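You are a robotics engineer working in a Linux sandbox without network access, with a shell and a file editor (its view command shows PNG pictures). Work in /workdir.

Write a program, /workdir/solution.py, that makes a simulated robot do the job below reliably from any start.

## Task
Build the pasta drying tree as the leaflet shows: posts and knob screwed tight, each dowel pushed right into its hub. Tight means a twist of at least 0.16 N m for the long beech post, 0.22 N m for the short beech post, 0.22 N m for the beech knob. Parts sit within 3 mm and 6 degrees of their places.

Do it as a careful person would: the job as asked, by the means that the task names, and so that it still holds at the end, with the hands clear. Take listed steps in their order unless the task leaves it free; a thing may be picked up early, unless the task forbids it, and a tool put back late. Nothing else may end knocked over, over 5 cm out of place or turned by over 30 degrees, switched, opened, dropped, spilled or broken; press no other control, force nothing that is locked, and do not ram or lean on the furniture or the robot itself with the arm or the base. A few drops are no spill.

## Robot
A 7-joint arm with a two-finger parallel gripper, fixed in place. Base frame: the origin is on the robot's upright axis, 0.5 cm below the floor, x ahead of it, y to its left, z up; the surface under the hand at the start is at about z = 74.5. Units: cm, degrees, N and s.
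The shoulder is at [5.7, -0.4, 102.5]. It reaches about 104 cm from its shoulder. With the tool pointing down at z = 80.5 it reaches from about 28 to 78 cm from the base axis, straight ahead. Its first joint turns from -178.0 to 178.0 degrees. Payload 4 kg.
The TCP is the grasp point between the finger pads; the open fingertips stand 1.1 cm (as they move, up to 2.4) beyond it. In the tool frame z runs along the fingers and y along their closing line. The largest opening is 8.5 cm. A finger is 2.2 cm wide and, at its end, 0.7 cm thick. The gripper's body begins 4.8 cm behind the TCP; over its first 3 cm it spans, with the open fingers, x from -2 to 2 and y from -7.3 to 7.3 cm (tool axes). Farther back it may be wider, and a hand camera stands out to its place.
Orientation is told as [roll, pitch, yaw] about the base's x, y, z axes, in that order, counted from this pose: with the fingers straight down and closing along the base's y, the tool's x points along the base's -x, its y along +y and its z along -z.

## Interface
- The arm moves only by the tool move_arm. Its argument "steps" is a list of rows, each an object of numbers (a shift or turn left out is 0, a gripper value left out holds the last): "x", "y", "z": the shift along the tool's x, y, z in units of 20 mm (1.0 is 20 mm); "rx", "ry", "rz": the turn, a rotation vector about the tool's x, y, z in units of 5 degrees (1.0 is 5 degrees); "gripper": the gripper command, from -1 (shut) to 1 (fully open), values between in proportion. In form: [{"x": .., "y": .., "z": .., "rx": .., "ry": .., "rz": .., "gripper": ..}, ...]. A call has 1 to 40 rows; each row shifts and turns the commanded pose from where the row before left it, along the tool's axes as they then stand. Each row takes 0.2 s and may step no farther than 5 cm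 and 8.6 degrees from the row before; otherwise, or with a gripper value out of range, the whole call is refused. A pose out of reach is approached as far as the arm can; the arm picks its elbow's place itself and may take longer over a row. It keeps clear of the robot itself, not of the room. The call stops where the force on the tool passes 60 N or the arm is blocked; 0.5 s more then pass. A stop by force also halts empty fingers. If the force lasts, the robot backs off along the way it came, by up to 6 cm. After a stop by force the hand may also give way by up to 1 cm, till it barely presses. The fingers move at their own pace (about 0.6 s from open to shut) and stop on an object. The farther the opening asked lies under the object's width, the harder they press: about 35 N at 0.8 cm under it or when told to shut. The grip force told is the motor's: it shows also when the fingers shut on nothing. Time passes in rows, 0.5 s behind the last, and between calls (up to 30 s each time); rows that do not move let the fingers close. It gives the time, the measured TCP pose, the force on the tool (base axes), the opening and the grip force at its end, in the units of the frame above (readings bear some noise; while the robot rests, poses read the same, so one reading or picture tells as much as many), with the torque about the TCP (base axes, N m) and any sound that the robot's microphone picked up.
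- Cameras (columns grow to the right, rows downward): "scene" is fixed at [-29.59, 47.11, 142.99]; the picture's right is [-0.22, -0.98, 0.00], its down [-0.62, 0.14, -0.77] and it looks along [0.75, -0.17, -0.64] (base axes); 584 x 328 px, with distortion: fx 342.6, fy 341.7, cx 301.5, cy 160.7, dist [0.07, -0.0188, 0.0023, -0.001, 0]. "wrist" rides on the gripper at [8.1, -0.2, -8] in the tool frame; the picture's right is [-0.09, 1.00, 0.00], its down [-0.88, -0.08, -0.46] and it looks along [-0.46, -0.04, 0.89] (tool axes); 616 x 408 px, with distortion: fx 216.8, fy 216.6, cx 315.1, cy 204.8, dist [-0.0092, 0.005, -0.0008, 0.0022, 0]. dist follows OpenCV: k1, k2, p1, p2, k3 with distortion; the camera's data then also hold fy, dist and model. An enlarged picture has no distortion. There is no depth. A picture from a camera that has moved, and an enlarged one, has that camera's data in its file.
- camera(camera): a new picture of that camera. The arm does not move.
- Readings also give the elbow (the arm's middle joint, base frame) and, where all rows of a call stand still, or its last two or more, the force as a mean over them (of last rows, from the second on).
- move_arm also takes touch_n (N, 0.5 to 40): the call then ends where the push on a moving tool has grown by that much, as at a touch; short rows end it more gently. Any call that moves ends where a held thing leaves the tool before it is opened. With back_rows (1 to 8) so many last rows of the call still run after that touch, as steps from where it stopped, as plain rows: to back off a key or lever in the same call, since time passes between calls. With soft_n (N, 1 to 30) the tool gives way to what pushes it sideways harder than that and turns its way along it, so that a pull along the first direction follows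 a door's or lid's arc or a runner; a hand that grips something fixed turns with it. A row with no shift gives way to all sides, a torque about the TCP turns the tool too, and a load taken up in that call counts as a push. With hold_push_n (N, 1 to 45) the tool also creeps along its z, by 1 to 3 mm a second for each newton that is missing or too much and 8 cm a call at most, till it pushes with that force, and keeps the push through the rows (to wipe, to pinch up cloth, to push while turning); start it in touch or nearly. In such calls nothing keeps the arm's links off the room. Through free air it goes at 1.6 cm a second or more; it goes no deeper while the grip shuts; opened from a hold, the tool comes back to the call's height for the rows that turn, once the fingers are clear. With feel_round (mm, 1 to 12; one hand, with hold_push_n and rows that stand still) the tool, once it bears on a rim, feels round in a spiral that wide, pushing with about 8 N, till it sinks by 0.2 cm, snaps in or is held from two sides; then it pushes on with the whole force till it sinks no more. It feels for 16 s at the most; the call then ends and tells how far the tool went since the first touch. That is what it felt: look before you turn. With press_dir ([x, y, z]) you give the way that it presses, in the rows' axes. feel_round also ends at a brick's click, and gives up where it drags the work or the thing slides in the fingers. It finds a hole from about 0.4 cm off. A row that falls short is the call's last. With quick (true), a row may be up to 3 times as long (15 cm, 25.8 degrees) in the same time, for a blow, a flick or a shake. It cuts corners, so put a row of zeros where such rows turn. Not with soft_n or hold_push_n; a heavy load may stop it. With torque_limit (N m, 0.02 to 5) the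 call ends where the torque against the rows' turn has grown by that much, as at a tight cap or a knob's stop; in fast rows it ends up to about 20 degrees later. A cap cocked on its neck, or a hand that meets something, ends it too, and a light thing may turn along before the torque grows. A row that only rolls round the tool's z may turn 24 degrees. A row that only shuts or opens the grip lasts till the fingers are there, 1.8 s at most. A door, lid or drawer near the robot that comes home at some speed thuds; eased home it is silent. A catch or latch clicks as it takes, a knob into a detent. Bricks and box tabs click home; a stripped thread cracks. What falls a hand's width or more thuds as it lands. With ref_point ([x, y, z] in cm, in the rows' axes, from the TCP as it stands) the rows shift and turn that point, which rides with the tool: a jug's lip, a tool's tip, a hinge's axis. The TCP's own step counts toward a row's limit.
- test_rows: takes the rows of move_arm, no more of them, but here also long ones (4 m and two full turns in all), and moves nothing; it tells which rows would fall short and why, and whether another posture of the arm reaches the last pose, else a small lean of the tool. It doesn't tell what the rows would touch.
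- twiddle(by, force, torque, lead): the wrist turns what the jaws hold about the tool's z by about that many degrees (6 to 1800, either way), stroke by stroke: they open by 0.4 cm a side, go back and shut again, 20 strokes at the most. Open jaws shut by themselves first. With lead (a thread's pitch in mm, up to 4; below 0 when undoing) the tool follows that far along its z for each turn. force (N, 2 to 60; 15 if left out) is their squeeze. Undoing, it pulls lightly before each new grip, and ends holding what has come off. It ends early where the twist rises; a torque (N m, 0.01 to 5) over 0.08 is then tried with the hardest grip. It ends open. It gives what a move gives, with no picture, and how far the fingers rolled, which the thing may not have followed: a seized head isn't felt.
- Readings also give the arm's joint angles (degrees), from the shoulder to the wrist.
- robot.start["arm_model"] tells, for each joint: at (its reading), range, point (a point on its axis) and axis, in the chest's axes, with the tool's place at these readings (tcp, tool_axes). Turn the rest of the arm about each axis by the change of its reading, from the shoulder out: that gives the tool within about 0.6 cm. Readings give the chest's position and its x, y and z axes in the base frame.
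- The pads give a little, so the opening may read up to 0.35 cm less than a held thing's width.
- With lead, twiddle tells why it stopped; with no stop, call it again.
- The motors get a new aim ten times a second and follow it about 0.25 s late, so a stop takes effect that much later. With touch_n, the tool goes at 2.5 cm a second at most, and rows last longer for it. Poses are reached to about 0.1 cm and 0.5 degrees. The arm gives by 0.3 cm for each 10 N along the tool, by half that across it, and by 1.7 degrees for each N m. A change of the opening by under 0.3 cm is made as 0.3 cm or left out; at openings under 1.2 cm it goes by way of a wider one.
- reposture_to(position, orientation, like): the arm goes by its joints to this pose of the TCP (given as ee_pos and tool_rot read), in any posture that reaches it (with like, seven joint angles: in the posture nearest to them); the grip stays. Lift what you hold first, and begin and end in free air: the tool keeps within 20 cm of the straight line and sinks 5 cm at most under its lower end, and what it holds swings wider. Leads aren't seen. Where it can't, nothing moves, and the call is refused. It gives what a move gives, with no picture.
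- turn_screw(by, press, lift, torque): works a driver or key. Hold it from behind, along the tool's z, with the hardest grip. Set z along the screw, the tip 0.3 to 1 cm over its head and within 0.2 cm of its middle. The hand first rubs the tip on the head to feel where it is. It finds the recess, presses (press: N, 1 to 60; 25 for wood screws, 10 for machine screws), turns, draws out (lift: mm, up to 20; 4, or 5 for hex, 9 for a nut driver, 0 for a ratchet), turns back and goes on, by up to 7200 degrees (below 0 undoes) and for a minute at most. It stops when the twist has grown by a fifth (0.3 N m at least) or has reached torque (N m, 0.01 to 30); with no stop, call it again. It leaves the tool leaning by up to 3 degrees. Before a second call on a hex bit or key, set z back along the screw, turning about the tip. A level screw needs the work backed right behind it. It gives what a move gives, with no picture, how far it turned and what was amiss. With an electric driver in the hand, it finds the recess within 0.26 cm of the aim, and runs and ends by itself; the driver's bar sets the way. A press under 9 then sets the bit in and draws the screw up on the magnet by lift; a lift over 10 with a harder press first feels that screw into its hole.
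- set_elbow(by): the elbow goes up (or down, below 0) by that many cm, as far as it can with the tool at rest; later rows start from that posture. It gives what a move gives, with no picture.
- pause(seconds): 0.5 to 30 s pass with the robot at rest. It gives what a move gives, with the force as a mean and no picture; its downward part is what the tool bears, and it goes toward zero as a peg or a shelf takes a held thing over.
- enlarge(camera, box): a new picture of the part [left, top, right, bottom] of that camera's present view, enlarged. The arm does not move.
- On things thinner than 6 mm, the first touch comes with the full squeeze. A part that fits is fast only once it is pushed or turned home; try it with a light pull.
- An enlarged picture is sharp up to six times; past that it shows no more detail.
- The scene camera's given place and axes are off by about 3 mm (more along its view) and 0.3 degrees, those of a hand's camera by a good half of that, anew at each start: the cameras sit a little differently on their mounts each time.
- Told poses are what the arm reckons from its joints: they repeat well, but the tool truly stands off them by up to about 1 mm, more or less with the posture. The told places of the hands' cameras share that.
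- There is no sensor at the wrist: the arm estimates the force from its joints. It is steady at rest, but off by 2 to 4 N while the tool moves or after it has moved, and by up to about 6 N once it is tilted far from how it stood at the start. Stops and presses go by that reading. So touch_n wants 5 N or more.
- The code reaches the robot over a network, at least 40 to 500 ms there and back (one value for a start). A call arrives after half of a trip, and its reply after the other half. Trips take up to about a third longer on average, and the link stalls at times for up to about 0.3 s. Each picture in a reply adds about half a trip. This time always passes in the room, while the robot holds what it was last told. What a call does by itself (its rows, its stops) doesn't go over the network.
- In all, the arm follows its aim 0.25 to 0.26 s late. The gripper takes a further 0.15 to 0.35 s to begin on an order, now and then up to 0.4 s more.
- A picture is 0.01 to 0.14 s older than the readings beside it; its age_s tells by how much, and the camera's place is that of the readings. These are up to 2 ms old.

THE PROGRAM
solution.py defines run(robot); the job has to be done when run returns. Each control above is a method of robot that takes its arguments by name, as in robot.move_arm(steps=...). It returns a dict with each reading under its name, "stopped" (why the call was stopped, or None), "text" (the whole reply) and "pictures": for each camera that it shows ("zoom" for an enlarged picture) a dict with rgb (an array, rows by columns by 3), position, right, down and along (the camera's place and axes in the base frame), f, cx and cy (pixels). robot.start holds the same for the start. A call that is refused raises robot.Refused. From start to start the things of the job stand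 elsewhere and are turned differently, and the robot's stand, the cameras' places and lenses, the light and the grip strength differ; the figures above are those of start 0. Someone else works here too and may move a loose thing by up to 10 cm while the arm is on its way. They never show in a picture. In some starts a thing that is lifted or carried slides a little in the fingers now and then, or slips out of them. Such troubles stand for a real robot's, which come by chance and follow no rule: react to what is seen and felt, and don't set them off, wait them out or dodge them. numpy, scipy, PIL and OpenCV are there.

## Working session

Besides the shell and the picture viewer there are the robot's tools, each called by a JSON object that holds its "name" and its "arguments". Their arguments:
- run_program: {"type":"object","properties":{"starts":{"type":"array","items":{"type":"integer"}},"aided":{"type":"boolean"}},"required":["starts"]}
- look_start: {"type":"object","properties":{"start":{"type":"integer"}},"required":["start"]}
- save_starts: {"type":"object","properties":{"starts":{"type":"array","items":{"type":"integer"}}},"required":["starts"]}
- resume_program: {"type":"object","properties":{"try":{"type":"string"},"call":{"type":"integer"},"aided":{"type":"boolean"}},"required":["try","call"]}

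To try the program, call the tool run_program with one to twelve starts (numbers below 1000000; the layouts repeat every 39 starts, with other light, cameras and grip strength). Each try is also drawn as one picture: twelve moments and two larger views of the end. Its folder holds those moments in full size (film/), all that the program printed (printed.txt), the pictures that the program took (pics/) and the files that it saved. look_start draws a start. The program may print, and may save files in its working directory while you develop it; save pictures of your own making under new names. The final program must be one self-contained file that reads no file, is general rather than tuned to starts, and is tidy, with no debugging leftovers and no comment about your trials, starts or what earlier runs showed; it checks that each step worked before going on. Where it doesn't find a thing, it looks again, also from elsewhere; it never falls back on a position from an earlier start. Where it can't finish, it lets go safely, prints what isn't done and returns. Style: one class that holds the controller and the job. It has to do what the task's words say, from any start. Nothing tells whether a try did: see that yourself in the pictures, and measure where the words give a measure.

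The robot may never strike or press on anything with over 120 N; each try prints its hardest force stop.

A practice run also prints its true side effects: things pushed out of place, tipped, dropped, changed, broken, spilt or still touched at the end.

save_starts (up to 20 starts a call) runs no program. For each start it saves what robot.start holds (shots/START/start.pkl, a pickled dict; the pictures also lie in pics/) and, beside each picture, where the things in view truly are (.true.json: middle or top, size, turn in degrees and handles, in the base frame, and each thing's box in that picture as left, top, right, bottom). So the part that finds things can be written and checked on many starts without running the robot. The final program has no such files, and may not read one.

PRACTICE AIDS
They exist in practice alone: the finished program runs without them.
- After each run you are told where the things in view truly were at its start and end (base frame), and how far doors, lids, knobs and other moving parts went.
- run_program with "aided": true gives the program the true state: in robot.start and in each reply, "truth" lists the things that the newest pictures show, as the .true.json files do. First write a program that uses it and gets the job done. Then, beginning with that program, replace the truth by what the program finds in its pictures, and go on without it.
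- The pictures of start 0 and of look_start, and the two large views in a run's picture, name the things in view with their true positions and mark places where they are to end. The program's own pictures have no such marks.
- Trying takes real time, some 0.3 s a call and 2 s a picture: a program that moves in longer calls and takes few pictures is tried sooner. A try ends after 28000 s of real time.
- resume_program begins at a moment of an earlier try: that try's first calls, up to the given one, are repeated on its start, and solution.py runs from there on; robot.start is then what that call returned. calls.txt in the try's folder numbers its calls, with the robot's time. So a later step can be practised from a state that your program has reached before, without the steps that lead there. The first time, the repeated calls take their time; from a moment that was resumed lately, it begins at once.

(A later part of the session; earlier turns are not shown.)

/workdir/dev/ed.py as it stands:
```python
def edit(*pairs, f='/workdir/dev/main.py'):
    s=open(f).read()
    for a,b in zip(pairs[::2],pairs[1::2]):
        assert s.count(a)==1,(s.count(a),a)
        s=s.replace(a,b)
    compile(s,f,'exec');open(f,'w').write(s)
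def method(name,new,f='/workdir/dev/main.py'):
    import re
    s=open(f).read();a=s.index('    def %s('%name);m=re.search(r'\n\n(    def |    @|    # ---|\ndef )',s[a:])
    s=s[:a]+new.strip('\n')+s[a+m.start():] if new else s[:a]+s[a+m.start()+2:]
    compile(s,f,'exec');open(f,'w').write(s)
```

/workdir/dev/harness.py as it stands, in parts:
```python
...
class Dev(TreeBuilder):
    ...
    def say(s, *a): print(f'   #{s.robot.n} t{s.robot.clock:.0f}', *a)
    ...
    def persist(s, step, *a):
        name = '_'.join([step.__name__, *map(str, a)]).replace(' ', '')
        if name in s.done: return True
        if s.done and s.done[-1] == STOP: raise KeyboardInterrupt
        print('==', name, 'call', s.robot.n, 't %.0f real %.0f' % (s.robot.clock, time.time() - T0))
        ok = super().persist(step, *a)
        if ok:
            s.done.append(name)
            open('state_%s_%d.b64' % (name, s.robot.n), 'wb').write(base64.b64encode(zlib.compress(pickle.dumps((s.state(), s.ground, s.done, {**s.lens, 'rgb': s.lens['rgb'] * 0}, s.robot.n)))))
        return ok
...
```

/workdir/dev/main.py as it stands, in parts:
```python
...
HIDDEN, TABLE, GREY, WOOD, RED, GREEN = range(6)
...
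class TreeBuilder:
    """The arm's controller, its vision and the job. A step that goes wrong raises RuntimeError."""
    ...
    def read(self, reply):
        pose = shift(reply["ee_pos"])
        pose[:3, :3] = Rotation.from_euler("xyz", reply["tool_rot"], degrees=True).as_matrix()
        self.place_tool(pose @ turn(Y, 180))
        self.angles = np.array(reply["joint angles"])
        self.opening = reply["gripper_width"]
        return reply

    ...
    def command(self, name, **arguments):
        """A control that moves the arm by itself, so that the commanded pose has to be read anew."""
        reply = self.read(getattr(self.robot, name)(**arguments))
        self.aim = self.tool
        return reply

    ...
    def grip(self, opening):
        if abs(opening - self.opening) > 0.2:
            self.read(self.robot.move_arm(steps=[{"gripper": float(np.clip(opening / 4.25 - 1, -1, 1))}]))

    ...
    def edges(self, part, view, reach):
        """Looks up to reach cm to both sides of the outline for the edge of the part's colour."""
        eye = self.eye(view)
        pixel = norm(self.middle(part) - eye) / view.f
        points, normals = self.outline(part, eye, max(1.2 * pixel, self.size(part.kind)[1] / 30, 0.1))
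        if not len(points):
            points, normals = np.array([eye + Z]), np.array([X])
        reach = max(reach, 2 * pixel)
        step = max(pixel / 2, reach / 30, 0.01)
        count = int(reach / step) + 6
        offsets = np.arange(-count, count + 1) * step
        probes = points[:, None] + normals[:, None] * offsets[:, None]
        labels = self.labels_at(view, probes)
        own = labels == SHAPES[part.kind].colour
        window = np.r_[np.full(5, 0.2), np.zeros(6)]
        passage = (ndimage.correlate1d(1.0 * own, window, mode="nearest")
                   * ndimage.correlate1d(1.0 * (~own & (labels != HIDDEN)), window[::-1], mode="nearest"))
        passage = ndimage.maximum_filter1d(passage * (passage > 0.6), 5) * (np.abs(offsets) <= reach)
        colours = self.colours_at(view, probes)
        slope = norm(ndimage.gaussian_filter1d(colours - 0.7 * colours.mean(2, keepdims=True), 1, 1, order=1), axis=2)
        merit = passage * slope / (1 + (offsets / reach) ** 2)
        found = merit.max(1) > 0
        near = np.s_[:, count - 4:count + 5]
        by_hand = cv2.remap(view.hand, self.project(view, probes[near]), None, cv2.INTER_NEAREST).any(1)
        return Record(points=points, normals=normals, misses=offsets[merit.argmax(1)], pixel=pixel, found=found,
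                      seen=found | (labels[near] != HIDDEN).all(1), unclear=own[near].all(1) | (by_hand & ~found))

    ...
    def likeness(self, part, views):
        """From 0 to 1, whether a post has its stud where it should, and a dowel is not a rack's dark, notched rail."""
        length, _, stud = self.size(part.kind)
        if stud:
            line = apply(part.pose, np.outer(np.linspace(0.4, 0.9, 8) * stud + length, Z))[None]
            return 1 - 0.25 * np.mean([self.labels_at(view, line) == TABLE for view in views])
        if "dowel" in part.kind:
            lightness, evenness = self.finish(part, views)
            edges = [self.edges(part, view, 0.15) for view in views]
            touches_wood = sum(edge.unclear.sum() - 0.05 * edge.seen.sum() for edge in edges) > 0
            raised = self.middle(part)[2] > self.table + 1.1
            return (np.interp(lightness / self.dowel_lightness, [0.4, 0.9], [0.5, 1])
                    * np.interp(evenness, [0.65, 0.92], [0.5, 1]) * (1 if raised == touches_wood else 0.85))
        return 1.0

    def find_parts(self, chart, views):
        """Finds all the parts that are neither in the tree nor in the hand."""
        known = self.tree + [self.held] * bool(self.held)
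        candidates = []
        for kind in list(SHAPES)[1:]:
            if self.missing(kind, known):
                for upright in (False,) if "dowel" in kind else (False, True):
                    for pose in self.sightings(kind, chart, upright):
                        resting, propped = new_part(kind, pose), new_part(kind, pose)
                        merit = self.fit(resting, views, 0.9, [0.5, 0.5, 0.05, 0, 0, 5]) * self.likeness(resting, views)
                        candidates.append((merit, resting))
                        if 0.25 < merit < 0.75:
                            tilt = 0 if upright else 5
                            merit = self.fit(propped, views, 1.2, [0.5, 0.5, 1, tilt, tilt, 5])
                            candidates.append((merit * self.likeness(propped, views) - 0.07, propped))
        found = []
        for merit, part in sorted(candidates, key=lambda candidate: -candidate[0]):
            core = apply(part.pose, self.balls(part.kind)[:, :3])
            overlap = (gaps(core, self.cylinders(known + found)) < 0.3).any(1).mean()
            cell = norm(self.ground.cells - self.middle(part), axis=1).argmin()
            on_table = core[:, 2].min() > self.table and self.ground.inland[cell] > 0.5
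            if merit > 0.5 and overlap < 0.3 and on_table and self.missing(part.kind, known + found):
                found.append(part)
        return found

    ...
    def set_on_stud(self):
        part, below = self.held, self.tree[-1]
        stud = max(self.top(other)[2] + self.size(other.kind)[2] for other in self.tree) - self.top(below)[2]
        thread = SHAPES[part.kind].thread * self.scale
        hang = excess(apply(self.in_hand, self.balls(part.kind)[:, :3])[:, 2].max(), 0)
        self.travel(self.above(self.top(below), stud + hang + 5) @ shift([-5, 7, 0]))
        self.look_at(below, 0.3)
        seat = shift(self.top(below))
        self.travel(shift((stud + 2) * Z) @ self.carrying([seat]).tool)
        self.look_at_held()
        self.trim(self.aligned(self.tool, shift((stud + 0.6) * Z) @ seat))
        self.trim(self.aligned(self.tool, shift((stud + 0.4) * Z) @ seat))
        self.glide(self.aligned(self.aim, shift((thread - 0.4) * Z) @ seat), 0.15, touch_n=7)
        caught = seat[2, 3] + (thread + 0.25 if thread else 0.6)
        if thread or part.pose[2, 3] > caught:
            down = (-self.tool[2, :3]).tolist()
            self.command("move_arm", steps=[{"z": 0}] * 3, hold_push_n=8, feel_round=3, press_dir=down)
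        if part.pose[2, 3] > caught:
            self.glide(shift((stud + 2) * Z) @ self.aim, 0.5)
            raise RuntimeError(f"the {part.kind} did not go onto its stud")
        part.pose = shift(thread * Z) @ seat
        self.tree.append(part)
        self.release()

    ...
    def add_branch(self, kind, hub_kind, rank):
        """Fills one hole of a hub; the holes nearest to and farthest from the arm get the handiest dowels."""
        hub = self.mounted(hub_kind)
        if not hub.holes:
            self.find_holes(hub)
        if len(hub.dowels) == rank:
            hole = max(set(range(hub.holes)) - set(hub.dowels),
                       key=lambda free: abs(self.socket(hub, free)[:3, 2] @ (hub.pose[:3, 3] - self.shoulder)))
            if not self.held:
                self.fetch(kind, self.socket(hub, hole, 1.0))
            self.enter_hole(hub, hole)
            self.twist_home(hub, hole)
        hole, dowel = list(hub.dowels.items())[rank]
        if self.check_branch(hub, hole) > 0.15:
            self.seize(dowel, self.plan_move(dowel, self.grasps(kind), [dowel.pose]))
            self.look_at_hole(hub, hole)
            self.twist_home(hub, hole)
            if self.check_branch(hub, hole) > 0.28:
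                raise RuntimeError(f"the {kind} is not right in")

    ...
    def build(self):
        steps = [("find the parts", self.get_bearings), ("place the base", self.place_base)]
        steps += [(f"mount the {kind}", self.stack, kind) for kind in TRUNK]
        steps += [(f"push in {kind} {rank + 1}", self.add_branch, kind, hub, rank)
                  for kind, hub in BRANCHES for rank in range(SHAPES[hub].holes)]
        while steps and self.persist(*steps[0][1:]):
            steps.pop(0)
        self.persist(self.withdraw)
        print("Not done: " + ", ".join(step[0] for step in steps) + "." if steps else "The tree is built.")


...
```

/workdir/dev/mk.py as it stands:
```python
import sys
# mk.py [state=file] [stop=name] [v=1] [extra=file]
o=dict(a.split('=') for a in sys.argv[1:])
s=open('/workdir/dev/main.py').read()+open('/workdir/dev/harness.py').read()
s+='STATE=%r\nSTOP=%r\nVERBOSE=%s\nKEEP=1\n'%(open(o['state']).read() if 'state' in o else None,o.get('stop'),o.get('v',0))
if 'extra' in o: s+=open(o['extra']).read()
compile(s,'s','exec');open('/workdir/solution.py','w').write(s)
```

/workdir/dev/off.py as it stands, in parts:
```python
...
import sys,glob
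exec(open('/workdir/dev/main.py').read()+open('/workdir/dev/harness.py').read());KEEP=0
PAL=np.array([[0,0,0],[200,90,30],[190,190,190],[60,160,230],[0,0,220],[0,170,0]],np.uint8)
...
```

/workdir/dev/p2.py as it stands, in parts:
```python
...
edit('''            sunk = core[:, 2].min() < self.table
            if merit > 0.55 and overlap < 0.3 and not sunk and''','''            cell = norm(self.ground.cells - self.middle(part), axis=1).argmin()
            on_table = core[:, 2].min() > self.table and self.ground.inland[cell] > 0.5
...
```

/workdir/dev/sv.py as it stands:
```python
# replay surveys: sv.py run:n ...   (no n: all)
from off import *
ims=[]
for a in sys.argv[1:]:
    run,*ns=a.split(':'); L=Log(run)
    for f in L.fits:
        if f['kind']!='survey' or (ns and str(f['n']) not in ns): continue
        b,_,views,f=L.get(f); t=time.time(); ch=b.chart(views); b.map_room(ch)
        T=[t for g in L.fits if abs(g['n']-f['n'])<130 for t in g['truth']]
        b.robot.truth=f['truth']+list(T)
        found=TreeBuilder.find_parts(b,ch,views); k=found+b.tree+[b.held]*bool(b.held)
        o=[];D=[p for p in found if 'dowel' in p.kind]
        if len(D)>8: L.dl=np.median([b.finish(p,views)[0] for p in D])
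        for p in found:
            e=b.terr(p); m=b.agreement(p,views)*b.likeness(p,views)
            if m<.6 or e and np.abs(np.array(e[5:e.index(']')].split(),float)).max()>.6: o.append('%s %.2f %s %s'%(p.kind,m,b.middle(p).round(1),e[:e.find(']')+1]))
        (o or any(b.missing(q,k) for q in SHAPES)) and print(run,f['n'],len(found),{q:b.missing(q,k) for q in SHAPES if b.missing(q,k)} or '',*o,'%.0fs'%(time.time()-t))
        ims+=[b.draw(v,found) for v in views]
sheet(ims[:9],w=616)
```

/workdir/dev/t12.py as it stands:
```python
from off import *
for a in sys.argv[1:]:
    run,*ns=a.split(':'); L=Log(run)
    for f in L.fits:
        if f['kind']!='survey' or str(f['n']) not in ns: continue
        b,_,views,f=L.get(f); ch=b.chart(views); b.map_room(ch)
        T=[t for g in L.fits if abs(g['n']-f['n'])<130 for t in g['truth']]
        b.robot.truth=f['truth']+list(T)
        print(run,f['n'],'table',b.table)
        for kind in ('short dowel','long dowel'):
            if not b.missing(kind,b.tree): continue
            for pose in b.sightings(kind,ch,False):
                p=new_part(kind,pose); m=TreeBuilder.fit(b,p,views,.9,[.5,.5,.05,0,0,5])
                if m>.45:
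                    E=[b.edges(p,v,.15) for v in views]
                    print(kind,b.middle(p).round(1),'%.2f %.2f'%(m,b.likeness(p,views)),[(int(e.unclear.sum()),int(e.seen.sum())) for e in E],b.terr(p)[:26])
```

```bash
cd /workdir && grep -h "SET" runs/02[2567]_*/printed.txt | awk '{$1="";$2="";print}' | sort | cut -c1-90; grep -h FEEL runs/027*/printed.txt | cut -c1-600
```

```text
  SET green hub [ 0.01 -0.04 0.12] F [-0.3, 0.2, 2.9]
  SET green hub [ 0.04 -0.03 0.19] F [1.2, -1.1, -0.8]
  SET green hub [ 0.05 -0.02 0.18] F [-0.5, 0.3, 0.6]
  SET green hub [ 0.07 -0.02 0.11] F [-1.2, -1.9, 1.3]
  SET green hub [ 0.07 -0.06 0.2 ] F [-2.4, 1.7, -0.1]
  SET green hub [ 0.12 -0.01 0.15] F [0.4, -1.4, 2.2]
  SET green hub [ 0.14 -0.14 0.14] F [-1.3, -1.8, 0.6]
  SET green hub [-0. -0.01 0.21] F [0.3, -0.3, -0.5]
  SET green hub [-0. -0.02 0.17] F [-0.2, -1.5, 0.5]
  SET green hub [-0. -0.06 0.13] F [1.3, 0.1, -0.6]
  SET green hub [-0.01 0.03 0.18] F [0.3, 2.7, 1.5]
  SET green hub [0.02 0.03 0.15] F [1.0, -1.2, -0.7]
  SET green hub [0.04 0.04 0.16] F [1.0, -1.4, 1.2]
  SET green hub [0.07 0.06 0.15] F [2.3, -0.8, -1.1]
  SET knob [ 0.03 -0.15 -0.04] F [-0.5, 2.3, 7.2]
  SET knob [ 0.03 0.02 -0.16] F [1.9, 0.6, 4.9]
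  SET knob [ 0.05 0.09 -0. ] F [1.8, 2.9, -0.9]
  SET knob [ 0.07 0.02 -0.21] F [0.0, -1.1, 4.6]
  SET knob [ 0.08 -0.05 -0.25] F [0.8, 0.0, 2.8]
  SET knob [ 0.11 -0.04 -0.17] F [1.0, -1.7, 4.9]
  SET knob [-0.02 0.05 1.01] F [-0.7, 0.3, 8.4]
  SET knob [-0.02 0.47 0.96] F [3.3, -8.5, 8.3]
  SET knob [-0.03 -0.01 -0.02] F [3.7, 0.9, -4.1]
  SET knob [-0.04 0.04 0.06] F [0.6, 0.8, 1.2]
  SET knob [-0.06 0.1 -0.24] F [4.0, 2.6, 1.8]
  SET knob [0.03 0.06 0.92] F [0.8, -2.4, 5.2]
  SET knob [0.03 0.07 0.04] F [2.3, 4.4, 1.3]
  SET knob [0.06 0. 0.9 ] F [4.7, -3.5, 7.2]
  SET long post [ 0.03 -0.08 -0.18] F [3.3, 1.2, 6.4]
  SET long post [ 0.03 0.06 -0.11] F [2.5, -2.3, 1.5]
  SET long post [ 0.04 -0.04 -0.04] F [-3.2, 0.2, 4.7]
  SET long post [ 0.04 0.08 -0.13] F [4.0, 4.4, 4.3]
  SET long post [ 0.04 0.09 -0.12] F [-0.1, 2.2, 1.2]
  SET long post [ 0.08 0.02 -0.14] F [3.0, -0.6, 2.3]
  SET long post [-0. -0.07 0.38] F [2.4, -4.7, 2.1]
  SET long post [-0.01 -0.12 -0.1 ] F [2.7, 2.4, -5.0]
  SET long post [-0.02 -0. 0.36] F [2.8, 0.4, -3.0]
  SET long post [-0.02 -0.01 0.4 ] F [-2.9, 1.6, -2.6]
  SET long post [-0.03 -0.05 0.3 ] F [1.9, 0.3, -0.4]
  SET long post [-0.04 0.03 -0.08] F [1.4, 0.0, -0.9]
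  SET long post [-0.06 0. -0.04] F [-1.0, 1.1, 1.4]
  SET long post [0.06 0.02 0.01] F [-1.4, -0.6, 8.5]
  SET red hub [ 0.02 -0. 0.12] F [-0.9, 2.9, 0.3]
  SET red hub [ 0.02 -0.03 0.2 ] F [1.9, 0.6, 0.6]
  SET red hub [ 0.03 -0. 0.13] F [-1.6, 0.5, 2.8]
  SET red hub [ 0.03 -0.04 0.12] F [-1.2, -0.1, 0.2]
  SET red hub [ 0.05 -0.03 0.19] F [0.4, 0.4, 1.4]
  SET red hub [-0. 0.01 0.15] F [0.6, 1.5, 0.0]
  SET red hub [-0.03 0.02 0.1 ] F [1.4, 3.0, 0.3]
  SET red hub [0.01 0.03 0.14] F [0.5, -0.2, 1.9]
  SET red hub [0.01 0.03 0.23] F [1.8, 1.3, 1.1]
  SET red hub [0.02 0. 0.15] F [2.1, 0.4, -0.3]
  SET red hub [0.03 0.08 0.16] F [-1.0, -0.4, 0.7]
  SET red hub [0.04 0.07 0.19] F [1.3, 0.4, 0.6]
  SET red hub [0.06 0.02 0.18] F [-0.1, 0.2, 2.4]
  SET red hub [0.15 0.03 0.11] F [0.7, 1.0, -0.6]
  SET short post [ 0.02 0.01 -0.19] F [1.6, 1.2, 0.1]
  SET short post [ 0.03 -0.07 -0.2 ] F [2.7, 0.7, 0.9]
  SET short post [ 0.04 -0.08 0.37] F [-2.9, 1.4, -0.8]
  SET short post [ 0.04 -0.14 -0.28] F [5.3, 2.2, 2.0]
  SET short post [ 0.05 -0.02 -0.18] F [-0.1, 1.1, 5.7]
  SET short post [ 0.06 0. -0.22] F [-1.0, 3.3, 4.9]
  SET short post [ 0.06 0.06 -0.13] F [0.8, 1.1, 4.0]
  SET short post [ 0.07 -0.01 0.39] F [6.3, 2.9, 2.9]
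  SET short post [ 0.08 -0. -0.12] F [-1.7, -1.2, 4.6]
  SET short post [ 0.08 -0. -0.24] F [2.1, 2.8, 4.2]
  SET short post [ 0.09 -0.03 -0.16] F [3.8, -4.5, 7.9]
  SET short post [ 0.13 -0.06 -0.07] F [-3.4, -1.4, 3.1]
  SET short post [-0.01 -0. 0.33] F [1.8, -3.1, 3.7]
  SET short post [-0.03 0.01 0.38] F [2.6, 0.4, -2.2]
  SET short post [-0.11 -0.03 0.36] F [4.9, 0.6, 0.0]
  SET short post [0.02 0.01 0.39] F [5.8, 0.8, 3.5]
   FEEL ['mean force: [6.18, 1.77, 9.07]', 'the tool went since the first touch: [0.02, -0.25, -0.65]', 'stopped in row 3: it sank and bears again, or is held from two sides; the commanded pose is now the measured one']
   FEEL ['mean force: [0.84, -1.58, 8.25]', 'the tool went since the first touch: [0.07, -0.13, 0.02]']
```

```bash
cd /workdir/dev && python - <<'E'
from ed import *
edit('''        return Record(points=points, normals=normals, misses=offsets[merit.argmax(1)], pixel=pixel, found=found,
                      seen=found | (labels[near] != HIDDEN).all(1), unclear=own[near].all(1) | (by_hand & ~found))''',
'''        merged = own[near].all(1)
        return Record(points=points, normals=normals, misses=offsets[merit.argmax(1)], pixel=pixel, found=found,
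                      seen=found | (labels[near] != HIDDEN).all(1), merged=merged, unclear=merged | (by_hand & ~found))''',
'''            touches_wood = sum(edge.unclear.sum() - 0.05 * edge.seen.sum() for edge in edges) > 0
''','''            touches_wood = all(edge.merged.mean() > 0.03 for edge in edges if edge.seen.mean() > 0.8)
''',
'self.ground.inland[cell] > 0.5','self.ground.inland[cell] > 1.5',
'if merit > 0.5 and overlap','if merit > 0.55 and overlap',
'''(thread + 0.25 if thread else 0.6)
        if thread or part.pose[2, 3] > caught:''','''(thread + 0.2 if thread else 0.6)
        if part.pose[2, 3] > caught:''',
'if len(hub.dowels) == rank:','if len(hub.dowels) <= rank:',
'list(hub.dowels.items())[rank]','list(hub.dowels.items())[-1]',
'''        while steps and self.persist(*steps[0][1:]):
            steps.pop(0)
        self.persist(self.withdraw)
        print("Not done: " + ", ".join(step[0] for step in steps) + "." if steps else "The tree is built.")''',
'''        undone = [step[0] for step in steps]
        for name, step, *arguments in steps:
            if self.persist(step, *arguments):
                undone.remove(name)
            elif step != self.add_branch or not self.persist(self.withdraw):
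                break
        self.persist(self.withdraw)
        print(f"Not done: {', '.join(undone)}." if undone else "The tree is built.")''')
edit("if name in s.done: return True","if name in s.done and name != 'withdraw': return True",f='harness.py')
E
sed -i 's/if m<.6 or e/if m<.68 or e/' sv.py
(python sv.py 026_start23 026_start30 026_start1 026_start2 > /tmp/a.txt &
python sv.py 026_start7 026_start12 026_start18 025_start3 025_start1 > /tmp/b.txt; wait); cut -c1-260 /tmp/a.txt /tmp/b.txt
```

```text
026_start23 635 0 {'long dowel': 1} 3s
026_start23 671 0 {'long dowel': 1} 4s
026_start23 695 1  long dowel 0.82 [39.2 39.2 76.8] ERR [ 0.5  -1.36  1.41] 4s
026_start23 710 1  long dowel 0.74 [38.8 39.1 76.8] ERR [ 0.11 -1.47  1.4 ] 3s
026_start2 123 14  long dowel 0.62 [78.8  7.4 76.9] ERR [0.03 0.05 0.06] 7s
026_start2 167 14  long dowel 0.67 [76.9 13.  76.9] ERR [0.06 0.1  0.06] 6s
026_start2 194 14  long dowel 0.65 [76.9 13.  76.9] ERR [0.12 0.1  0.06] short post 0.69 [27.7 58.6 76.1] ERR [-18.51  -0.69  -0.32] long dowel 0.60 [78.8  7.4 76.9] ERR [0.04 0.07 0.06] 7s
026_start2 201 13 {'short post': 1} 7s
```

```bash
cd /workdir/dev && python - <<'E'
from ed import *
edit('''            touches_wood = all(edge.merged.mean() > 0.03 for edge in edges if edge.seen.mean() > 0.8)
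''','''            fullest = max(edge.seen.mean() for edge in edges)
            touches_wood = all(edge.merged.mean() > 0.03 for edge in edges if edge.seen.mean() > 0.8 * fullest)
''')
E
python sv.py 026_start23:695:710; python t12.py 026_start23:695 | head -8
cat > probe.py <<'E'

def _probe(s, kind):
    r = s.robot._r; out = []; s.grip(0); s.aim = s.tool
    for k in range(16):
        s.robot.n += 1
        x = r.move_arm(steps=[{'rz': .3 if k else 0}, {'rz': 0}, {'rz': 0}]); out.append('%.2f' % x['moment'][2])
        if abs(float(out[-1]) - float(out[0])) > .45: break
    s.read(x); s.aim = s.tool; s.say('PROBE', kind, *out)
def _command(s, name, **kw):
    r = TreeBuilder.command(s, name, **kw)
    if name == 'twiddle':
        s.stops = getattr(s, 'stops', 0) + 1 if 'torque asked for' in str(r['stopped']) else 0
        if s.stops == 2: s.stops = 0; _probe(s, s.tree[-1].kind)
    return r
Dev.command = _command
E
cd ..; grep -h twiddle runs/026_start7/printed.txt | cut -c1-400; ls runs/026_start7/state*; grep -n -i -B2 -A12 "moving part\|went" runs/026_start7/*.txt | head -30
```

```text
026_start23 695 1  long dowel 0.79 [39.2 39.2 76.8] ERR [ 0.5  -1.36  1.41] 4s
026_start23 695 table 74.93434195123946
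long dowel [60.3 13.2 76.8] 0.66 0.46 [(6, 118), (24, 82), (76, 0)] ERR [ 16.99 -16.85   1.41]
long dowel [59.9 13.2 75.5] 0.88 0.46 [(4, 114), (22, 76), (71, 0)] ERR [ 16.62 -16.85   0.1 ]
long dowel [ 36.  -51.8  76.8] 0.66 0.55 [(66, 11), (27, 83), (6, 118)] ERR [-7.73  5.64  0.1 ] ti
long dowel [ 35.6 -51.8  75.5] 0.64 0.43 [(69, 8), (21, 80), (6, 114)] ERR [-8.08  5.64 -1.23] ti
long dowel [ 36.9 -53.5  76.8] 0.64 0.51 [(59, 20), (17, 94), (6, 118)] ERR [-6.79  3.89  0.08] ti
long dowel [ 36.8 -54.   75.5] 0.69 0.45 [(55, 18), (9, 92), (6, 114)] ERR [-6.87  3.4  -1.22] ti
long dowel [54.4 15.5 76.8] 0.64 0.52 [(29, 88), (53, 51), (76, 0)] ERR [ 11.06 -14.65   1.41]
   #72 t222 twiddle [51.27 -2.69 87.34] F [-0.  0. -1.] q [  27   37   48  101  -33   58 -149] ['fingers rolled: 900.0', 'strokes: 6']
   #73 t249 twiddle [51.27 -2.64 87.34] F [2. 0. 0.] q [  7  31  16 100 -11  51 -46] ['fingers rolled: 94.0', 'strokes: 3', 'stopped: the twist at the wrist rose to the torque asked for']
   #74 t261 twiddle [51.29 -2.62 87.4 ] F [ 1. -1.  0.] q [  8  31  18 100 -12  51 -52] ['fingers rolled: 1.0', 'strokes: 2', 'stopped: the twist at the wrist rose to the torque asked for']
   #124 t425 twiddle [51.37 -2.63 97.4 ] F [ 0. -1.  0.] q [  32   30   55   92  -25   71 -157] ['fingers rolled: 900.0', 'strokes: 6']
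   #125 t452 twiddle [51.32 -2.62 97.36] F [ 2. -0.  1.] q [ 19  25  32  92 -14  67 -59] ['fingers rolled: 120.0', 'strokes: 3', 'stopped: the twist at the wrist rose to the torque asked for']
   #126 t464 twiddle [51.28 -2.56 97.4 ] F [ 1. -0.  0.] q [ 19  25  33  92 -14  67 -63] ['fingers rolled: 2.0', 'strokes: 2', 'stopped: the twist at the wrist rose to the torque asked for']
   #176 t632 twiddle [ 51.25  -2.63 103.83] F [ 0. -1. -1.] q [  32   27   56   84  -23   81 -159] ['fingers rolled: 900.0', 'strokes: 6']
   #177 t695 twiddle [ 51.32  -2.7  103.66] F [-0. -2. -1.] q [  41   37   80   85  -37   89 -175] ['fingers rolled: 750.0', 'strokes: 5']
   #178 t763 twiddle [ 51.32  -2.63 103.58] F [ 1. -1.  0.] q [ 14  22  27  84 -11  78 -10] ['fingers rolled: 579.0', 'strokes: 6', 'stopped: the twist at the wrist rose to the torque asked for']
   #179 t775 twiddle [ 51.32  -2.64 103.61] F [-0. -1.  0.] q [ 15  22  28  84 -12  78 -16] ['fingers rolled: 2.0', 'strokes: 2', 'stopped: the twist at the wrist rose to the torque asked for']
runs/026_start7/state_add_branch_longdowel_redhub_0_431.b64
runs/026_start7/state_add_branch_longdowel_redhub_1_465.b64
runs/026_start7/state_add_branch_longdowel_redhub_2_498.b64
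runs/026_start7/state_add_branch_longdowel_redhub_3_531.b64
runs/026_start7/state_add_branch_longdowel_redhub_4_565.b64
runs/026_start7/state_add_branch_longdowel_redhub_5_598.b64
runs/026_start7/state_add_branch_shortdowel_greenhub_0_223.b64
runs/026_start7/state_add_branch_shortdowel_greenhub_1_267.b64
runs/026_start7/state_add_branch_shortdowel_greenhub_2_323.b64
runs/026_start7/state_add_branch_shortdowel_greenhub_3_357.b64
runs/026_start7/state_add_branch_shortdowel_greenhub_4_392.b64
runs/026_start7/state_get_bearings_34.b64
runs/026_start7/state_place_base_45.b64
runs/026_start7/state_stack_greenhub_98.b64
runs/026_start7/state_stack_knob_183.b64
runs/026_start7/state_stack_longpost_78.b64
runs/026_start7/state_stack_redhub_150.b64
runs/026_start7/state_stack_shortpost_130.b64
runs/026_start7/state_withdraw_599.b64
```

```bash
cd /workdir/dev && python t12.py 026_start23:695 | grep "\[3[89]\.. [34]"; cd ..; python dev/mk.py extra=dev/probe.py
```

```text
long dowel [39.2 39.2 76.8] 0.99 0.79 [(40, 48), (72, 0), (29, 4)] ERR [ 0.5  -1.36  1.41] ti
```

{"name": "run_program", "arguments": {"starts": [14,23,0,4,24,33,3,5], "aided": true}}

```text
start 14: the program ran to its end; ended at 1651 s after 636 calls; force stops 0; side effects: none; picture: runs/028_start14/film.png
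truly, at the start (base frame, cm): marble base middle [43.0, 50.4, 75.7], turned 137.0 degrees; green hub middle [23.4, 47.4, 75.4], turned -24.0 degrees; short dowel middle [4.7, 68.5, 76.0], turned -17.0 degrees; short dowel middle [7.9, 67.5, 76.0], turned -17.0 degrees; short dowel middle [11.1, 66.5, 76.0], turned -17.0 degrees; short dowel middle [14.3, 65.5, 76.0], turned -17.0 degrees; short dowel middle [17.5, 64.5, 76.0], turned -17.0 degrees; red hub middle [31.0, 39.2, 75.4], turned -15.0 degrees; long dowel middle [67.1, 29.6, 76.0], turned -31.0 degrees; long dowel middle [70.0, 27.9, 76.0], turned -31.0 degrees; long dowel middle [72.9, 26.2, 76.0], turned -31.0 degrees; long dowel middle [75.8, 24.4, 76.0], turned -31.0 degrees; long dowel middle [78.7, 22.7, 76.0], turned -31.0 degrees; long dowel middle [81.6, 21.0, 76.0], turned -31.0 degrees; long beech post middle [31.9, 66.1, 75.8], turned -129.0 degrees; short beech post middle [55.5, 33.3, 75.7], turned 68.0 degrees
truly, at the end (base frame, cm): marble base middle [35.4, 38.9, 75.7], turned 132.0 degrees; green hub middle [35.4, 39.0, 90.8], turned -66.0 degrees; short dowel middle [29.2, 42.6, 90.8], turned -120.0 degrees; short dowel middle [38.4, 32.3, 90.8], turned -156.0 degrees; short dowel middle [42.6, 39.6, 90.7], turned -85.0 degrees; short dowel middle [37.0, 46.0, 90.8], turned -12.0 degrees; short dowel middle [30.1, 34.1, 90.7], turned 132.0 degrees; red hub middle [35.4, 38.9, 101.6], turned -23.0 degrees; long dowel middle [43.3, 44.8, 101.5], turned -53.0 degrees; long dowel middle [27.5, 33.1, 101.5], turned 126.0 degrees; long dowel middle [34.3, 48.7, 101.5], turned 6.0 degrees; long dowel middle [36.4, 29.1, 101.5], turned -174.0 degrees; long dowel middle [44.4, 34.9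, 101.5], turned -115.0 degrees; long dowel middle [26.4, 42.9, 101.7], turned 66.0 degrees; long beech post middle [35.4, 38.9, 84.7], turned -19.0 degrees; short beech post middle [35.4, 38.9, 98.2], turned 57.0 degrees

start 23: the program ran to its end; ended at 784 s after 231 calls; force stops 0; side effects: tree knob on the floor; picture: runs/028_start23/film.png
truly, at the start (base frame, cm): marble base middle [47.3, -17.4, 76.4], turned -99.0 degrees; green hub middle [40.2, -31.7, 76.1], turned -102.0 degrees; short dowel middle [58.8, 19.9, 76.7], turned -110.0 degrees; short dowel middle [57.7, 17.0, 76.7], turned -110.0 degrees; short dowel middle [56.7, 14.2, 76.7], turned -110.0 degrees; short dowel middle [55.7, 11.4, 76.7], turned -110.0 degrees; short dowel middle [54.6, 8.5, 76.7], turned -110.0 degrees; red hub middle [35.4, 4.6, 76.1], turned 3.0 degrees; long dowel middle [36.7, -44.1, 76.7], turned -62.0 degrees; long dowel middle [38.1, -46.8, 76.7], turned -62.0 degrees; long dowel middle [39.4, -49.2, 76.7], turned -62.0 degrees; long dowel middle [40.9, -52.1, 76.7], turned -62.0 degrees; long dowel middle [42.4, -54.7, 76.7], turned -62.0 degrees; long dowel middle [43.7, -57.2, 76.7], turned -62.0 degrees; long beech post middle [56.9, -29.3, 76.5], turned 73.0 degrees; short beech post middle [53.0, -3.2, 76.5], turned -175.0 degrees
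truly, at the end (base frame, cm): marble base middle [47.3, -17.3, 76.4], turned -120.0 degrees; green hub middle [47.3, -17.3, 90.0], turned -90.0 degrees; short dowel middle [58.8, 19.9, 76.7], turned -110.0 degrees; short dowel middle [57.7, 17.0, 76.7], turned -110.0 degrees; short dowel middle [56.7, 14.2, 76.7], turned -110.0 degrees; short dowel middle [55.7, 11.4, 76.7], turned -110.0 degrees; short dowel middle [54.6, 8.5, 76.7], turned -110.0 degrees; red hub middle [47.3, -17.4, 99.7], turned -32.0 degrees; long dowel middle [36.7, -44.1, 76.7], turned -62.0 degrees; long dowel middle [38.1, -46.8, 76.7], turned -62.0 degrees; long dowel middle [39.4, -49.2, 76.7], turned -62.0 degrees; long dowel middle [40.9, -52.1, 76.7], turned -62.0 degrees; long dowel middle [42.4, -54.7, 76.7], turned -62.0 degrees; long dowel middle [43.7, -57.2, 76.7], turned -62.0 degrees; long beech post middle [47.3, -17.3, 84.6], turned -147.0 degrees; short beech post middle [47.3, -17.3, 96.7], turned -150.0 degrees

start 0: the program ran to its end; ended at 1761 s after 636 calls; force stops 0; side effects: none; picture: runs/028_start0/film.png
truly, at the start (base frame, cm): marble base middle [48.8, 42.5, 76.3], turned -65.0 degrees; green hub middle [28.6, 37.8, 76.0], turned 122.0 degrees; short dowel middle [15.6, 57.4, 76.6], turned -58.0 degrees; short dowel middle [17.4, 54.5, 76.6], turned -58.0 degrees; short dowel middle [19.2, 51.6, 76.6], turned -58.0 degrees; short dowel middle [21.1, 48.7, 76.6], turned -58.0 degrees; short dowel middle [22.9, 45.7, 76.6], turned -58.0 degrees; red hub middle [43.4, 13.5, 76.0], turned 21.0 degrees; long dowel middle [61.2, 11.7, 76.6], turned -25.0 degrees; long dowel middle [64.3, 10.3, 76.6], turned -25.0 degrees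; long dowel middle [67.4, 8.8, 76.6], turned -25.0 degrees; long dowel middle [70.5, 7.3, 76.6], turned -25.0 degrees; long dowel middle [73.6, 5.9, 76.6], turned -25.0 degrees; long dowel middle [76.7, 4.4, 76.6], turned -25.0 degrees; long beech post middle [36.8, 56.8, 76.4], turned -8.0 degrees; short beech post middle [60.9, 29.2, 76.4], turned 128.0 degrees
truly, at the end (base frame, cm): marble base middle [41.5, 29.5, 76.3], turned -76.0 degrees; green hub middle [41.4, 29.5, 91.8], turned 65.0 degrees; short dowel middle [36.0, 34.5, 91.8], turned 48.0 degrees; short dowel middle [42.9, 22.3, 91.8], turned -169.0 degrees; short dowel middle [48.8, 28.6, 91.8], turned -98.0 degrees; short dowel middle [44.6, 36.2, 91.8], turned -25.0 degrees; short dowel middle [35.0, 26.0, 91.7], turned 118.0 degrees; red hub middle [41.5, 29.4, 102.8], turned 23.0 degrees; long dowel middle [33.4, 35.5, 102.9], turned 54.0 degrees; long dowel middle [50.8, 33.3, 102.7], turned -68.0 degrees; long dowel middle [32.1, 25.6, 102.8], turned 112.0 degrees; long dowel middle [40.2, 19.4, 102.8], turned 173.0 degrees; long dowel middle [42.7, 39.5, 102.7], turned -7.0 degrees; long dowel middle [49.5, 23.3, 102.8], turned -127.0 degrees; long beech post middle [41.5, 29.5, 85.6], turned -77.0 degrees; short beech post middle [41.5, 29.5, 99.4], turned 56.0 degrees

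start 4: the program ran to its end; ended at 1647 s after 650 calls; force stops 0; side effects: none; picture: runs/028_start4/film.png
truly, at the start (base frame, cm): marble base middle [51.9, 53.5, 75.7], turned -175.0 degrees; green hub middle [43.1, 26.5, 75.4], turned -40.0 degrees; short dowel middle [13.9, 57.0, 76.0], turned -8.0 degrees; short dowel middle [16.9, 56.6, 76.0], turned -8.0 degrees; short dowel middle [19.9, 56.1, 76.0], turned -8.0 degrees; short dowel middle [22.9, 55.7, 76.0], turned -8.0 degrees; short dowel middle [25.9, 55.3, 76.0], turned -8.0 degrees; red hub middle [30.2, 36.5, 75.4], turned 135.0 degrees; long dowel middle [67.7, 27.2, 76.0], turned -63.0 degrees; long dowel middle [69.1, 24.5, 76.0], turned -63.0 degrees; long dowel middle [70.5, 21.8, 76.0], turned -63.0 degrees; long dowel middle [71.9, 19.1, 76.0], turned -63.0 degrees; long dowel middle [73.3, 16.4, 76.0], turned -63.0 degrees; long dowel middle [74.6, 13.9, 76.0], turned -63.0 degrees; long beech post middle [37.3, 73.3, 75.8], turned 98.0 degrees; short beech post middle [65.0, 45.2, 75.7], turned 78.0 degrees
truly, at the end (base frame, cm): marble base middle [42.7, 30.7, 75.7], turned 147.0 degrees; green hub middle [42.6, 30.7, 89.4], turned -50.0 degrees; short dowel middle [46.8, 25.7, 89.3], turned -140.0 degrees; short dowel middle [42.2, 37.2, 89.4], turned 4.0 degrees; short dowel middle [36.3, 32.3, 89.3], turned 76.0 degrees; short dowel middle [39.2, 25.2, 89.3], turned 148.0 degrees; short dowel middle [48.7, 33.2, 89.4], turned -68.0 degrees; red hub middle [42.7, 30.6, 99.1], turned 137.0 degrees; long dowel middle [51.2, 33.1, 99.0], turned -74.0 degrees; long dowel middle [34.1, 28.1, 99.0], turned 106.0 degrees; long dowel middle [40.6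, 22.0, 99.1], turned 167.0 degrees; long dowel middle [44.8, 39.3, 99.0], turned -15.0 degrees; long dowel middle [49.3, 24.6, 99.0], turned -132.0 degrees; long dowel middle [36.1, 36.7, 99.1], turned 47.0 degrees; long beech post middle [42.7, 30.7, 83.9], turned 101.0 degrees; short beech post middle [42.7, 30.7, 96.0], turned 130.0 degrees

start 24: the program ran to its end; ended at 1718 s after 625 calls; force stops 0; side effects: none; picture: runs/028_start24/film.png
truly, at the start (base frame, cm): marble base middle [53.1, 39.6, 76.4], turned -67.0 degrees; green hub middle [30.0, 26.7, 76.1], turned -44.0 degrees; short dowel middle [14.2, 60.5, 76.7], turned -57.0 degrees; short dowel middle [16.0, 57.8, 76.7], turned -57.0 degrees; short dowel middle [17.7, 55.1, 76.7], turned -57.0 degrees; short dowel middle [19.5, 52.4, 76.7], turned -57.0 degrees; short dowel middle [21.2, 49.7, 76.7], turned -57.0 degrees; red hub middle [55.3, 20.1, 76.1], turned -24.0 degrees; long dowel middle [58.5, 10.3, 76.7], turned -37.0 degrees; long dowel middle [61.2, 8.2, 76.7], turned -37.0 degrees; long dowel middle [63.7, 6.4, 76.7], turned -37.0 degrees; long dowel middle [66.4, 4.3, 76.7], turned -37.0 degrees; long dowel middle [68.8, 2.5, 76.7], turned -37.0 degrees; long dowel middle [71.4, 0.6, 76.7], turned -37.0 degrees; long beech post middle [38.9, 50.4, 76.5], turned -114.0 degrees; short beech post middle [64.6, 24.3, 76.4], turned -45.0 degrees
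truly, at the end (base frame, cm): marble base middle [44.4, 29.5, 76.4], turned -67.0 degrees; green hub middle [44.4, 29.5, 90.9], turned -60.0 degrees; short dowel middle [48.0, 23.4, 90.9], turned -150.0 degrees; short dowel middle [38.0, 32.2, 90.9], turned 67.0 degrees; short dowel middle [45.2, 36.4, 90.9], turned -6.0 degrees; short dowel middle [51.3, 30.9, 90.9], turned -78.0 degrees; short dowel middle [39.8, 24.2, 90.9], turned 138.0 degrees; red hub middle [44.5, 29.4, 101.4], turned 3.0 degrees; long dowel middle [48.7, 37.9, 101.4], turned -26.0 degrees; long dowel middle [40.1, 20.9, 101.3], turned 152.0 degrees; long dowel middle [54.0, 29.9, 101.3], turned -87.0 degrees; long dowel middle [35.0, 28.9, 101.3], turned 92.0 degrees; long dowel middle [39.3, 37.4, 101.4], turned 32.0 degrees; long dowel middle [49.6, 21.4, 101.5], turned -147.0 degrees; long beech post middle [44.4, 29.5, 85.1], turned 40.0 degrees; short beech post middle [44.4, 29.5, 98.1], turned -18.0 degrees

start 33: the program ran to its end; ended at 1778 s after 653 calls; force stops 0; side effects: none; picture: runs/028_start33/film.png
truly, at the start (base frame, cm): marble base middle [43.0, -8.7, 74.7], turned 91.0 degrees; green hub middle [51.5, -19.7, 74.4], turned 64.0 degrees; short dowel middle [40.6, 38.2, 75.0], turned -59.0 degrees; short dowel middle [42.2, 35.5, 75.0], turned -59.0 degrees; short dowel middle [43.9, 32.9, 75.0], turned -59.0 degrees; short dowel middle [45.5, 30.2, 75.0], turned -59.0 degrees; short dowel middle [47.1, 27.5, 75.0], turned -59.0 degrees; red hub middle [33.0, -24.2, 74.4], turned 84.0 degrees; long dowel middle [50.0, -34.4, 75.0], turned -56.0 degrees; long dowel middle [51.7, -37.0, 75.0], turned -56.0 degrees; long dowel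 middle [53.4, -39.6, 75.0], turned -56.0 degrees; long dowel middle [55.2, -42.2, 75.0], turned -56.0 degrees; long dowel middle [56.9, -44.8, 75.0], turned -56.0 degrees; long dowel middle [58.6, -47.4, 75.0], turned -56.0 degrees; long beech post middle [61.1, 18.2, 74.8], turned -119.0 degrees; short beech post middle [60.3, -4.3, 74.7], turned -102.0 degrees
truly, at the end (base frame, cm): marble base middle [47.3, -5.9, 74.7], turned 86.0 degrees; green hub middle [47.3, -6.0, 88.7], turned 73.0 degrees; short dowel middle [49.3, 0.5, 88.7], turned -17.0 degrees; short dowel middle [49.5, -12.3, 88.8], turned -161.0 degrees; short dowel middle [41.9, -10.0, 88.7], turned 127.0 degrees; short dowel middle [41.7, -2.1, 88.6], turned 57.0 degrees; short dowel middle [54.0, -5.8, 88.7], turned -89.0 degrees; red hub middle [47.3, -6.0, 98.8], turned 109.0 degrees; long dowel middle [56.3, -7.7, 98.7], turned -102.0 degrees; long dowel middle [38.2, -4.2, 98.7], turned 79.0 degrees; long dowel middle [41.1, -12.8, 98.7], turned 138.0 degrees; long dowel middle [53.4, 0.9, 98.8], turned -42.0 degrees; long dowel middle [50.1, -14.7, 98.7], turned -162.0 degrees; long dowel middle [44.3, 2.8, 98.8], turned 18.0 degrees; long beech post middle [47.3, -5.9, 83.1], turned -126.0 degrees; short beech post middle [47.3, -5.9, 95.6], turned -142.0 degrees

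start 3: the program ran to its end; ended at 1602 s after 612 calls; force stops 0; side effects: none; picture: runs/028_start3/film.png
truly, at the start (base frame, cm): marble base middle [42.5, 5.3, 75.8], turned 177.0 degrees; green hub middle [41.6, -15.7, 75.4], turned -101.0 degrees; short dowel middle [51.2, 44.9, 76.1], turned -88.0 degrees; short dowel middle [51.3, 41.6, 76.1], turned -88.0 degrees; short dowel middle [51.5, 38.3, 76.1], turned -88.0 degrees; short dowel middle [51.6, 35.0, 76.1], turned -88.0 degrees; short dowel middle [51.7, 31.6, 76.1], turned -88.0 degrees; red hub middle [44.9, 18.7, 75.4], turned -86.0 degrees; long dowel middle [55.6, -25.9, 76.1], turned -112.0 degrees; long dowel middle [54.4, -28.9, 76.1], turned -112.0 degrees; long dowel middle [53.1, -32.0, 76.1], turned -112.0 degrees; long dowel middle [51.9, -35.1, 76.1], turned -112.0 degrees; long dowel middle [50.6, -38.1, 76.1], turned -112.0 degrees; long dowel middle [49.4, -41.2, 76.1], turned -112.0 degrees; long beech post middle [54.4, 18.7, 75.8], turned -81.0 degrees; short beech post middle [53.8, -10.1, 75.8], turned 26.0 degrees
truly, at the end (base frame, cm): marble base middle [45.9, 4.4, 75.8], turned 177.0 degrees; green hub middle [45.9, 4.4, 90.7], turned -73.0 degrees; short dowel middle [48.0, -2.4, 90.7], turned -163.0 degrees; short dowel middle [48.2, 11.2, 90.5], turned -19.0 degrees; short dowel middle [40.2, 8.7, 90.6], turned 53.0 degrees; short dowel middle [40.1, 0.3, 90.6], turned 125.0 degrees; short dowel middle [53.0, 4.3, 90.6], turned -91.0 degrees; red hub middle [45.9, 4.4, 101.3], turned -136.0 degrees; long dowel middle [55.3, 1.8, 101.3], turned -105.0 degrees; long dowel middle [36.5, 6.9, 101.3], turned 75.0 degrees; long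 dowel middle [39.1, -2.5, 101.3], turned 135.0 degrees; long dowel middle [52.8, 11.3, 101.3], turned -45.0 degrees; long dowel middle [48.4, -5.0, 101.2], turned -165.0 degrees; long dowel middle [43.4, 13.8, 101.3], turned 16.0 degrees; long beech post middle [45.9, 4.4, 84.7], turned -161.0 degrees; short beech post middle [45.9, 4.4, 98.0], turned 157.0 degrees

start 5: the program ran to its end; ended at 1779 s after 694 calls; force stops 0; side effects: none; picture: runs/028_start5/film.png
truly, at the start (base frame, cm): marble base middle [52.0, -4.9, 75.7], turned -88.0 degrees; green hub middle [42.7, -15.9, 75.4], turned -150.0 degrees; short dowel middle [48.7, 37.5, 75.9], turned -77.0 degrees; short dowel middle [49.5, 34.3, 75.9], turned -77.0 degrees; short dowel middle [50.2, 31.3, 75.9], turned -77.0 degrees; short dowel middle [50.9, 28.4, 75.9], turned -77.0 degrees; short dowel middle [51.6, 25.4, 75.9], turned -77.0 degrees; red hub middle [30.7, 13.4, 75.4], turned 98.0 degrees; long dowel middle [37.5, -32.7, 75.9], turned -102.0 degrees; long dowel middle [36.8, -35.7, 75.9], turned -102.0 degrees; long dowel middle [36.2, -38.7, 75.9], turned -102.0 degrees; long dowel middle [35.5, -41.7, 75.9], turned -102.0 degrees; long dowel middle [34.9, -44.7, 75.9], turned -102.0 degrees; long dowel middle [34.2, -47.9, 75.9], turned -102.0 degrees; long beech post middle [53.6, -24.5, 75.7], turned -20.0 degrees; short beech post middle [52.6, 10.8, 75.7], turned -19.0 degrees
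truly, at the end (base frame, cm): marble base middle [46.4, -2.2, 75.7], turned -103.0 degrees; green hub middle [46.4, -2.2, 89.5], turned -125.0 degrees; short dowel middle [46.3, 4.4, 89.5], turned 1.0 degrees; short dowel middle [42.7, -7.7, 89.5], turned 146.0 degrees; short dowel middle [50.4, -7.6, 89.5], turned -144.0 degrees; short dowel middle [52.7, -0.2, 89.5], turned -72.0 degrees; short dowel middle [40.1, -0.3, 89.5], turned 73.0 degrees; red hub middle [46.5, -2.2, 99.4], turned 55.0 degrees; long dowel middle [55.4, -2.9, 99.3], turned -94.0 degrees; long dowel middle [37.5, -1.4, 99.2], turned 85.0 degrees; long dowel middle [41.3, -9.6, 99.1], turned 149.0 degrees; long dowel middle [51.6, 5.2, 99.3], turned -35.0 degrees; long dowel middle [50.1, -10.5, 99.1], turned -155.0 degrees; long dowel middle [42.7, 6.0, 99.4], turned 24.0 degrees; long beech post middle [46.4, -2.2, 84.0], turned 127.0 degrees; short beech post middle [46.4, -2.2, 96.2], turned 125.0 degrees
```

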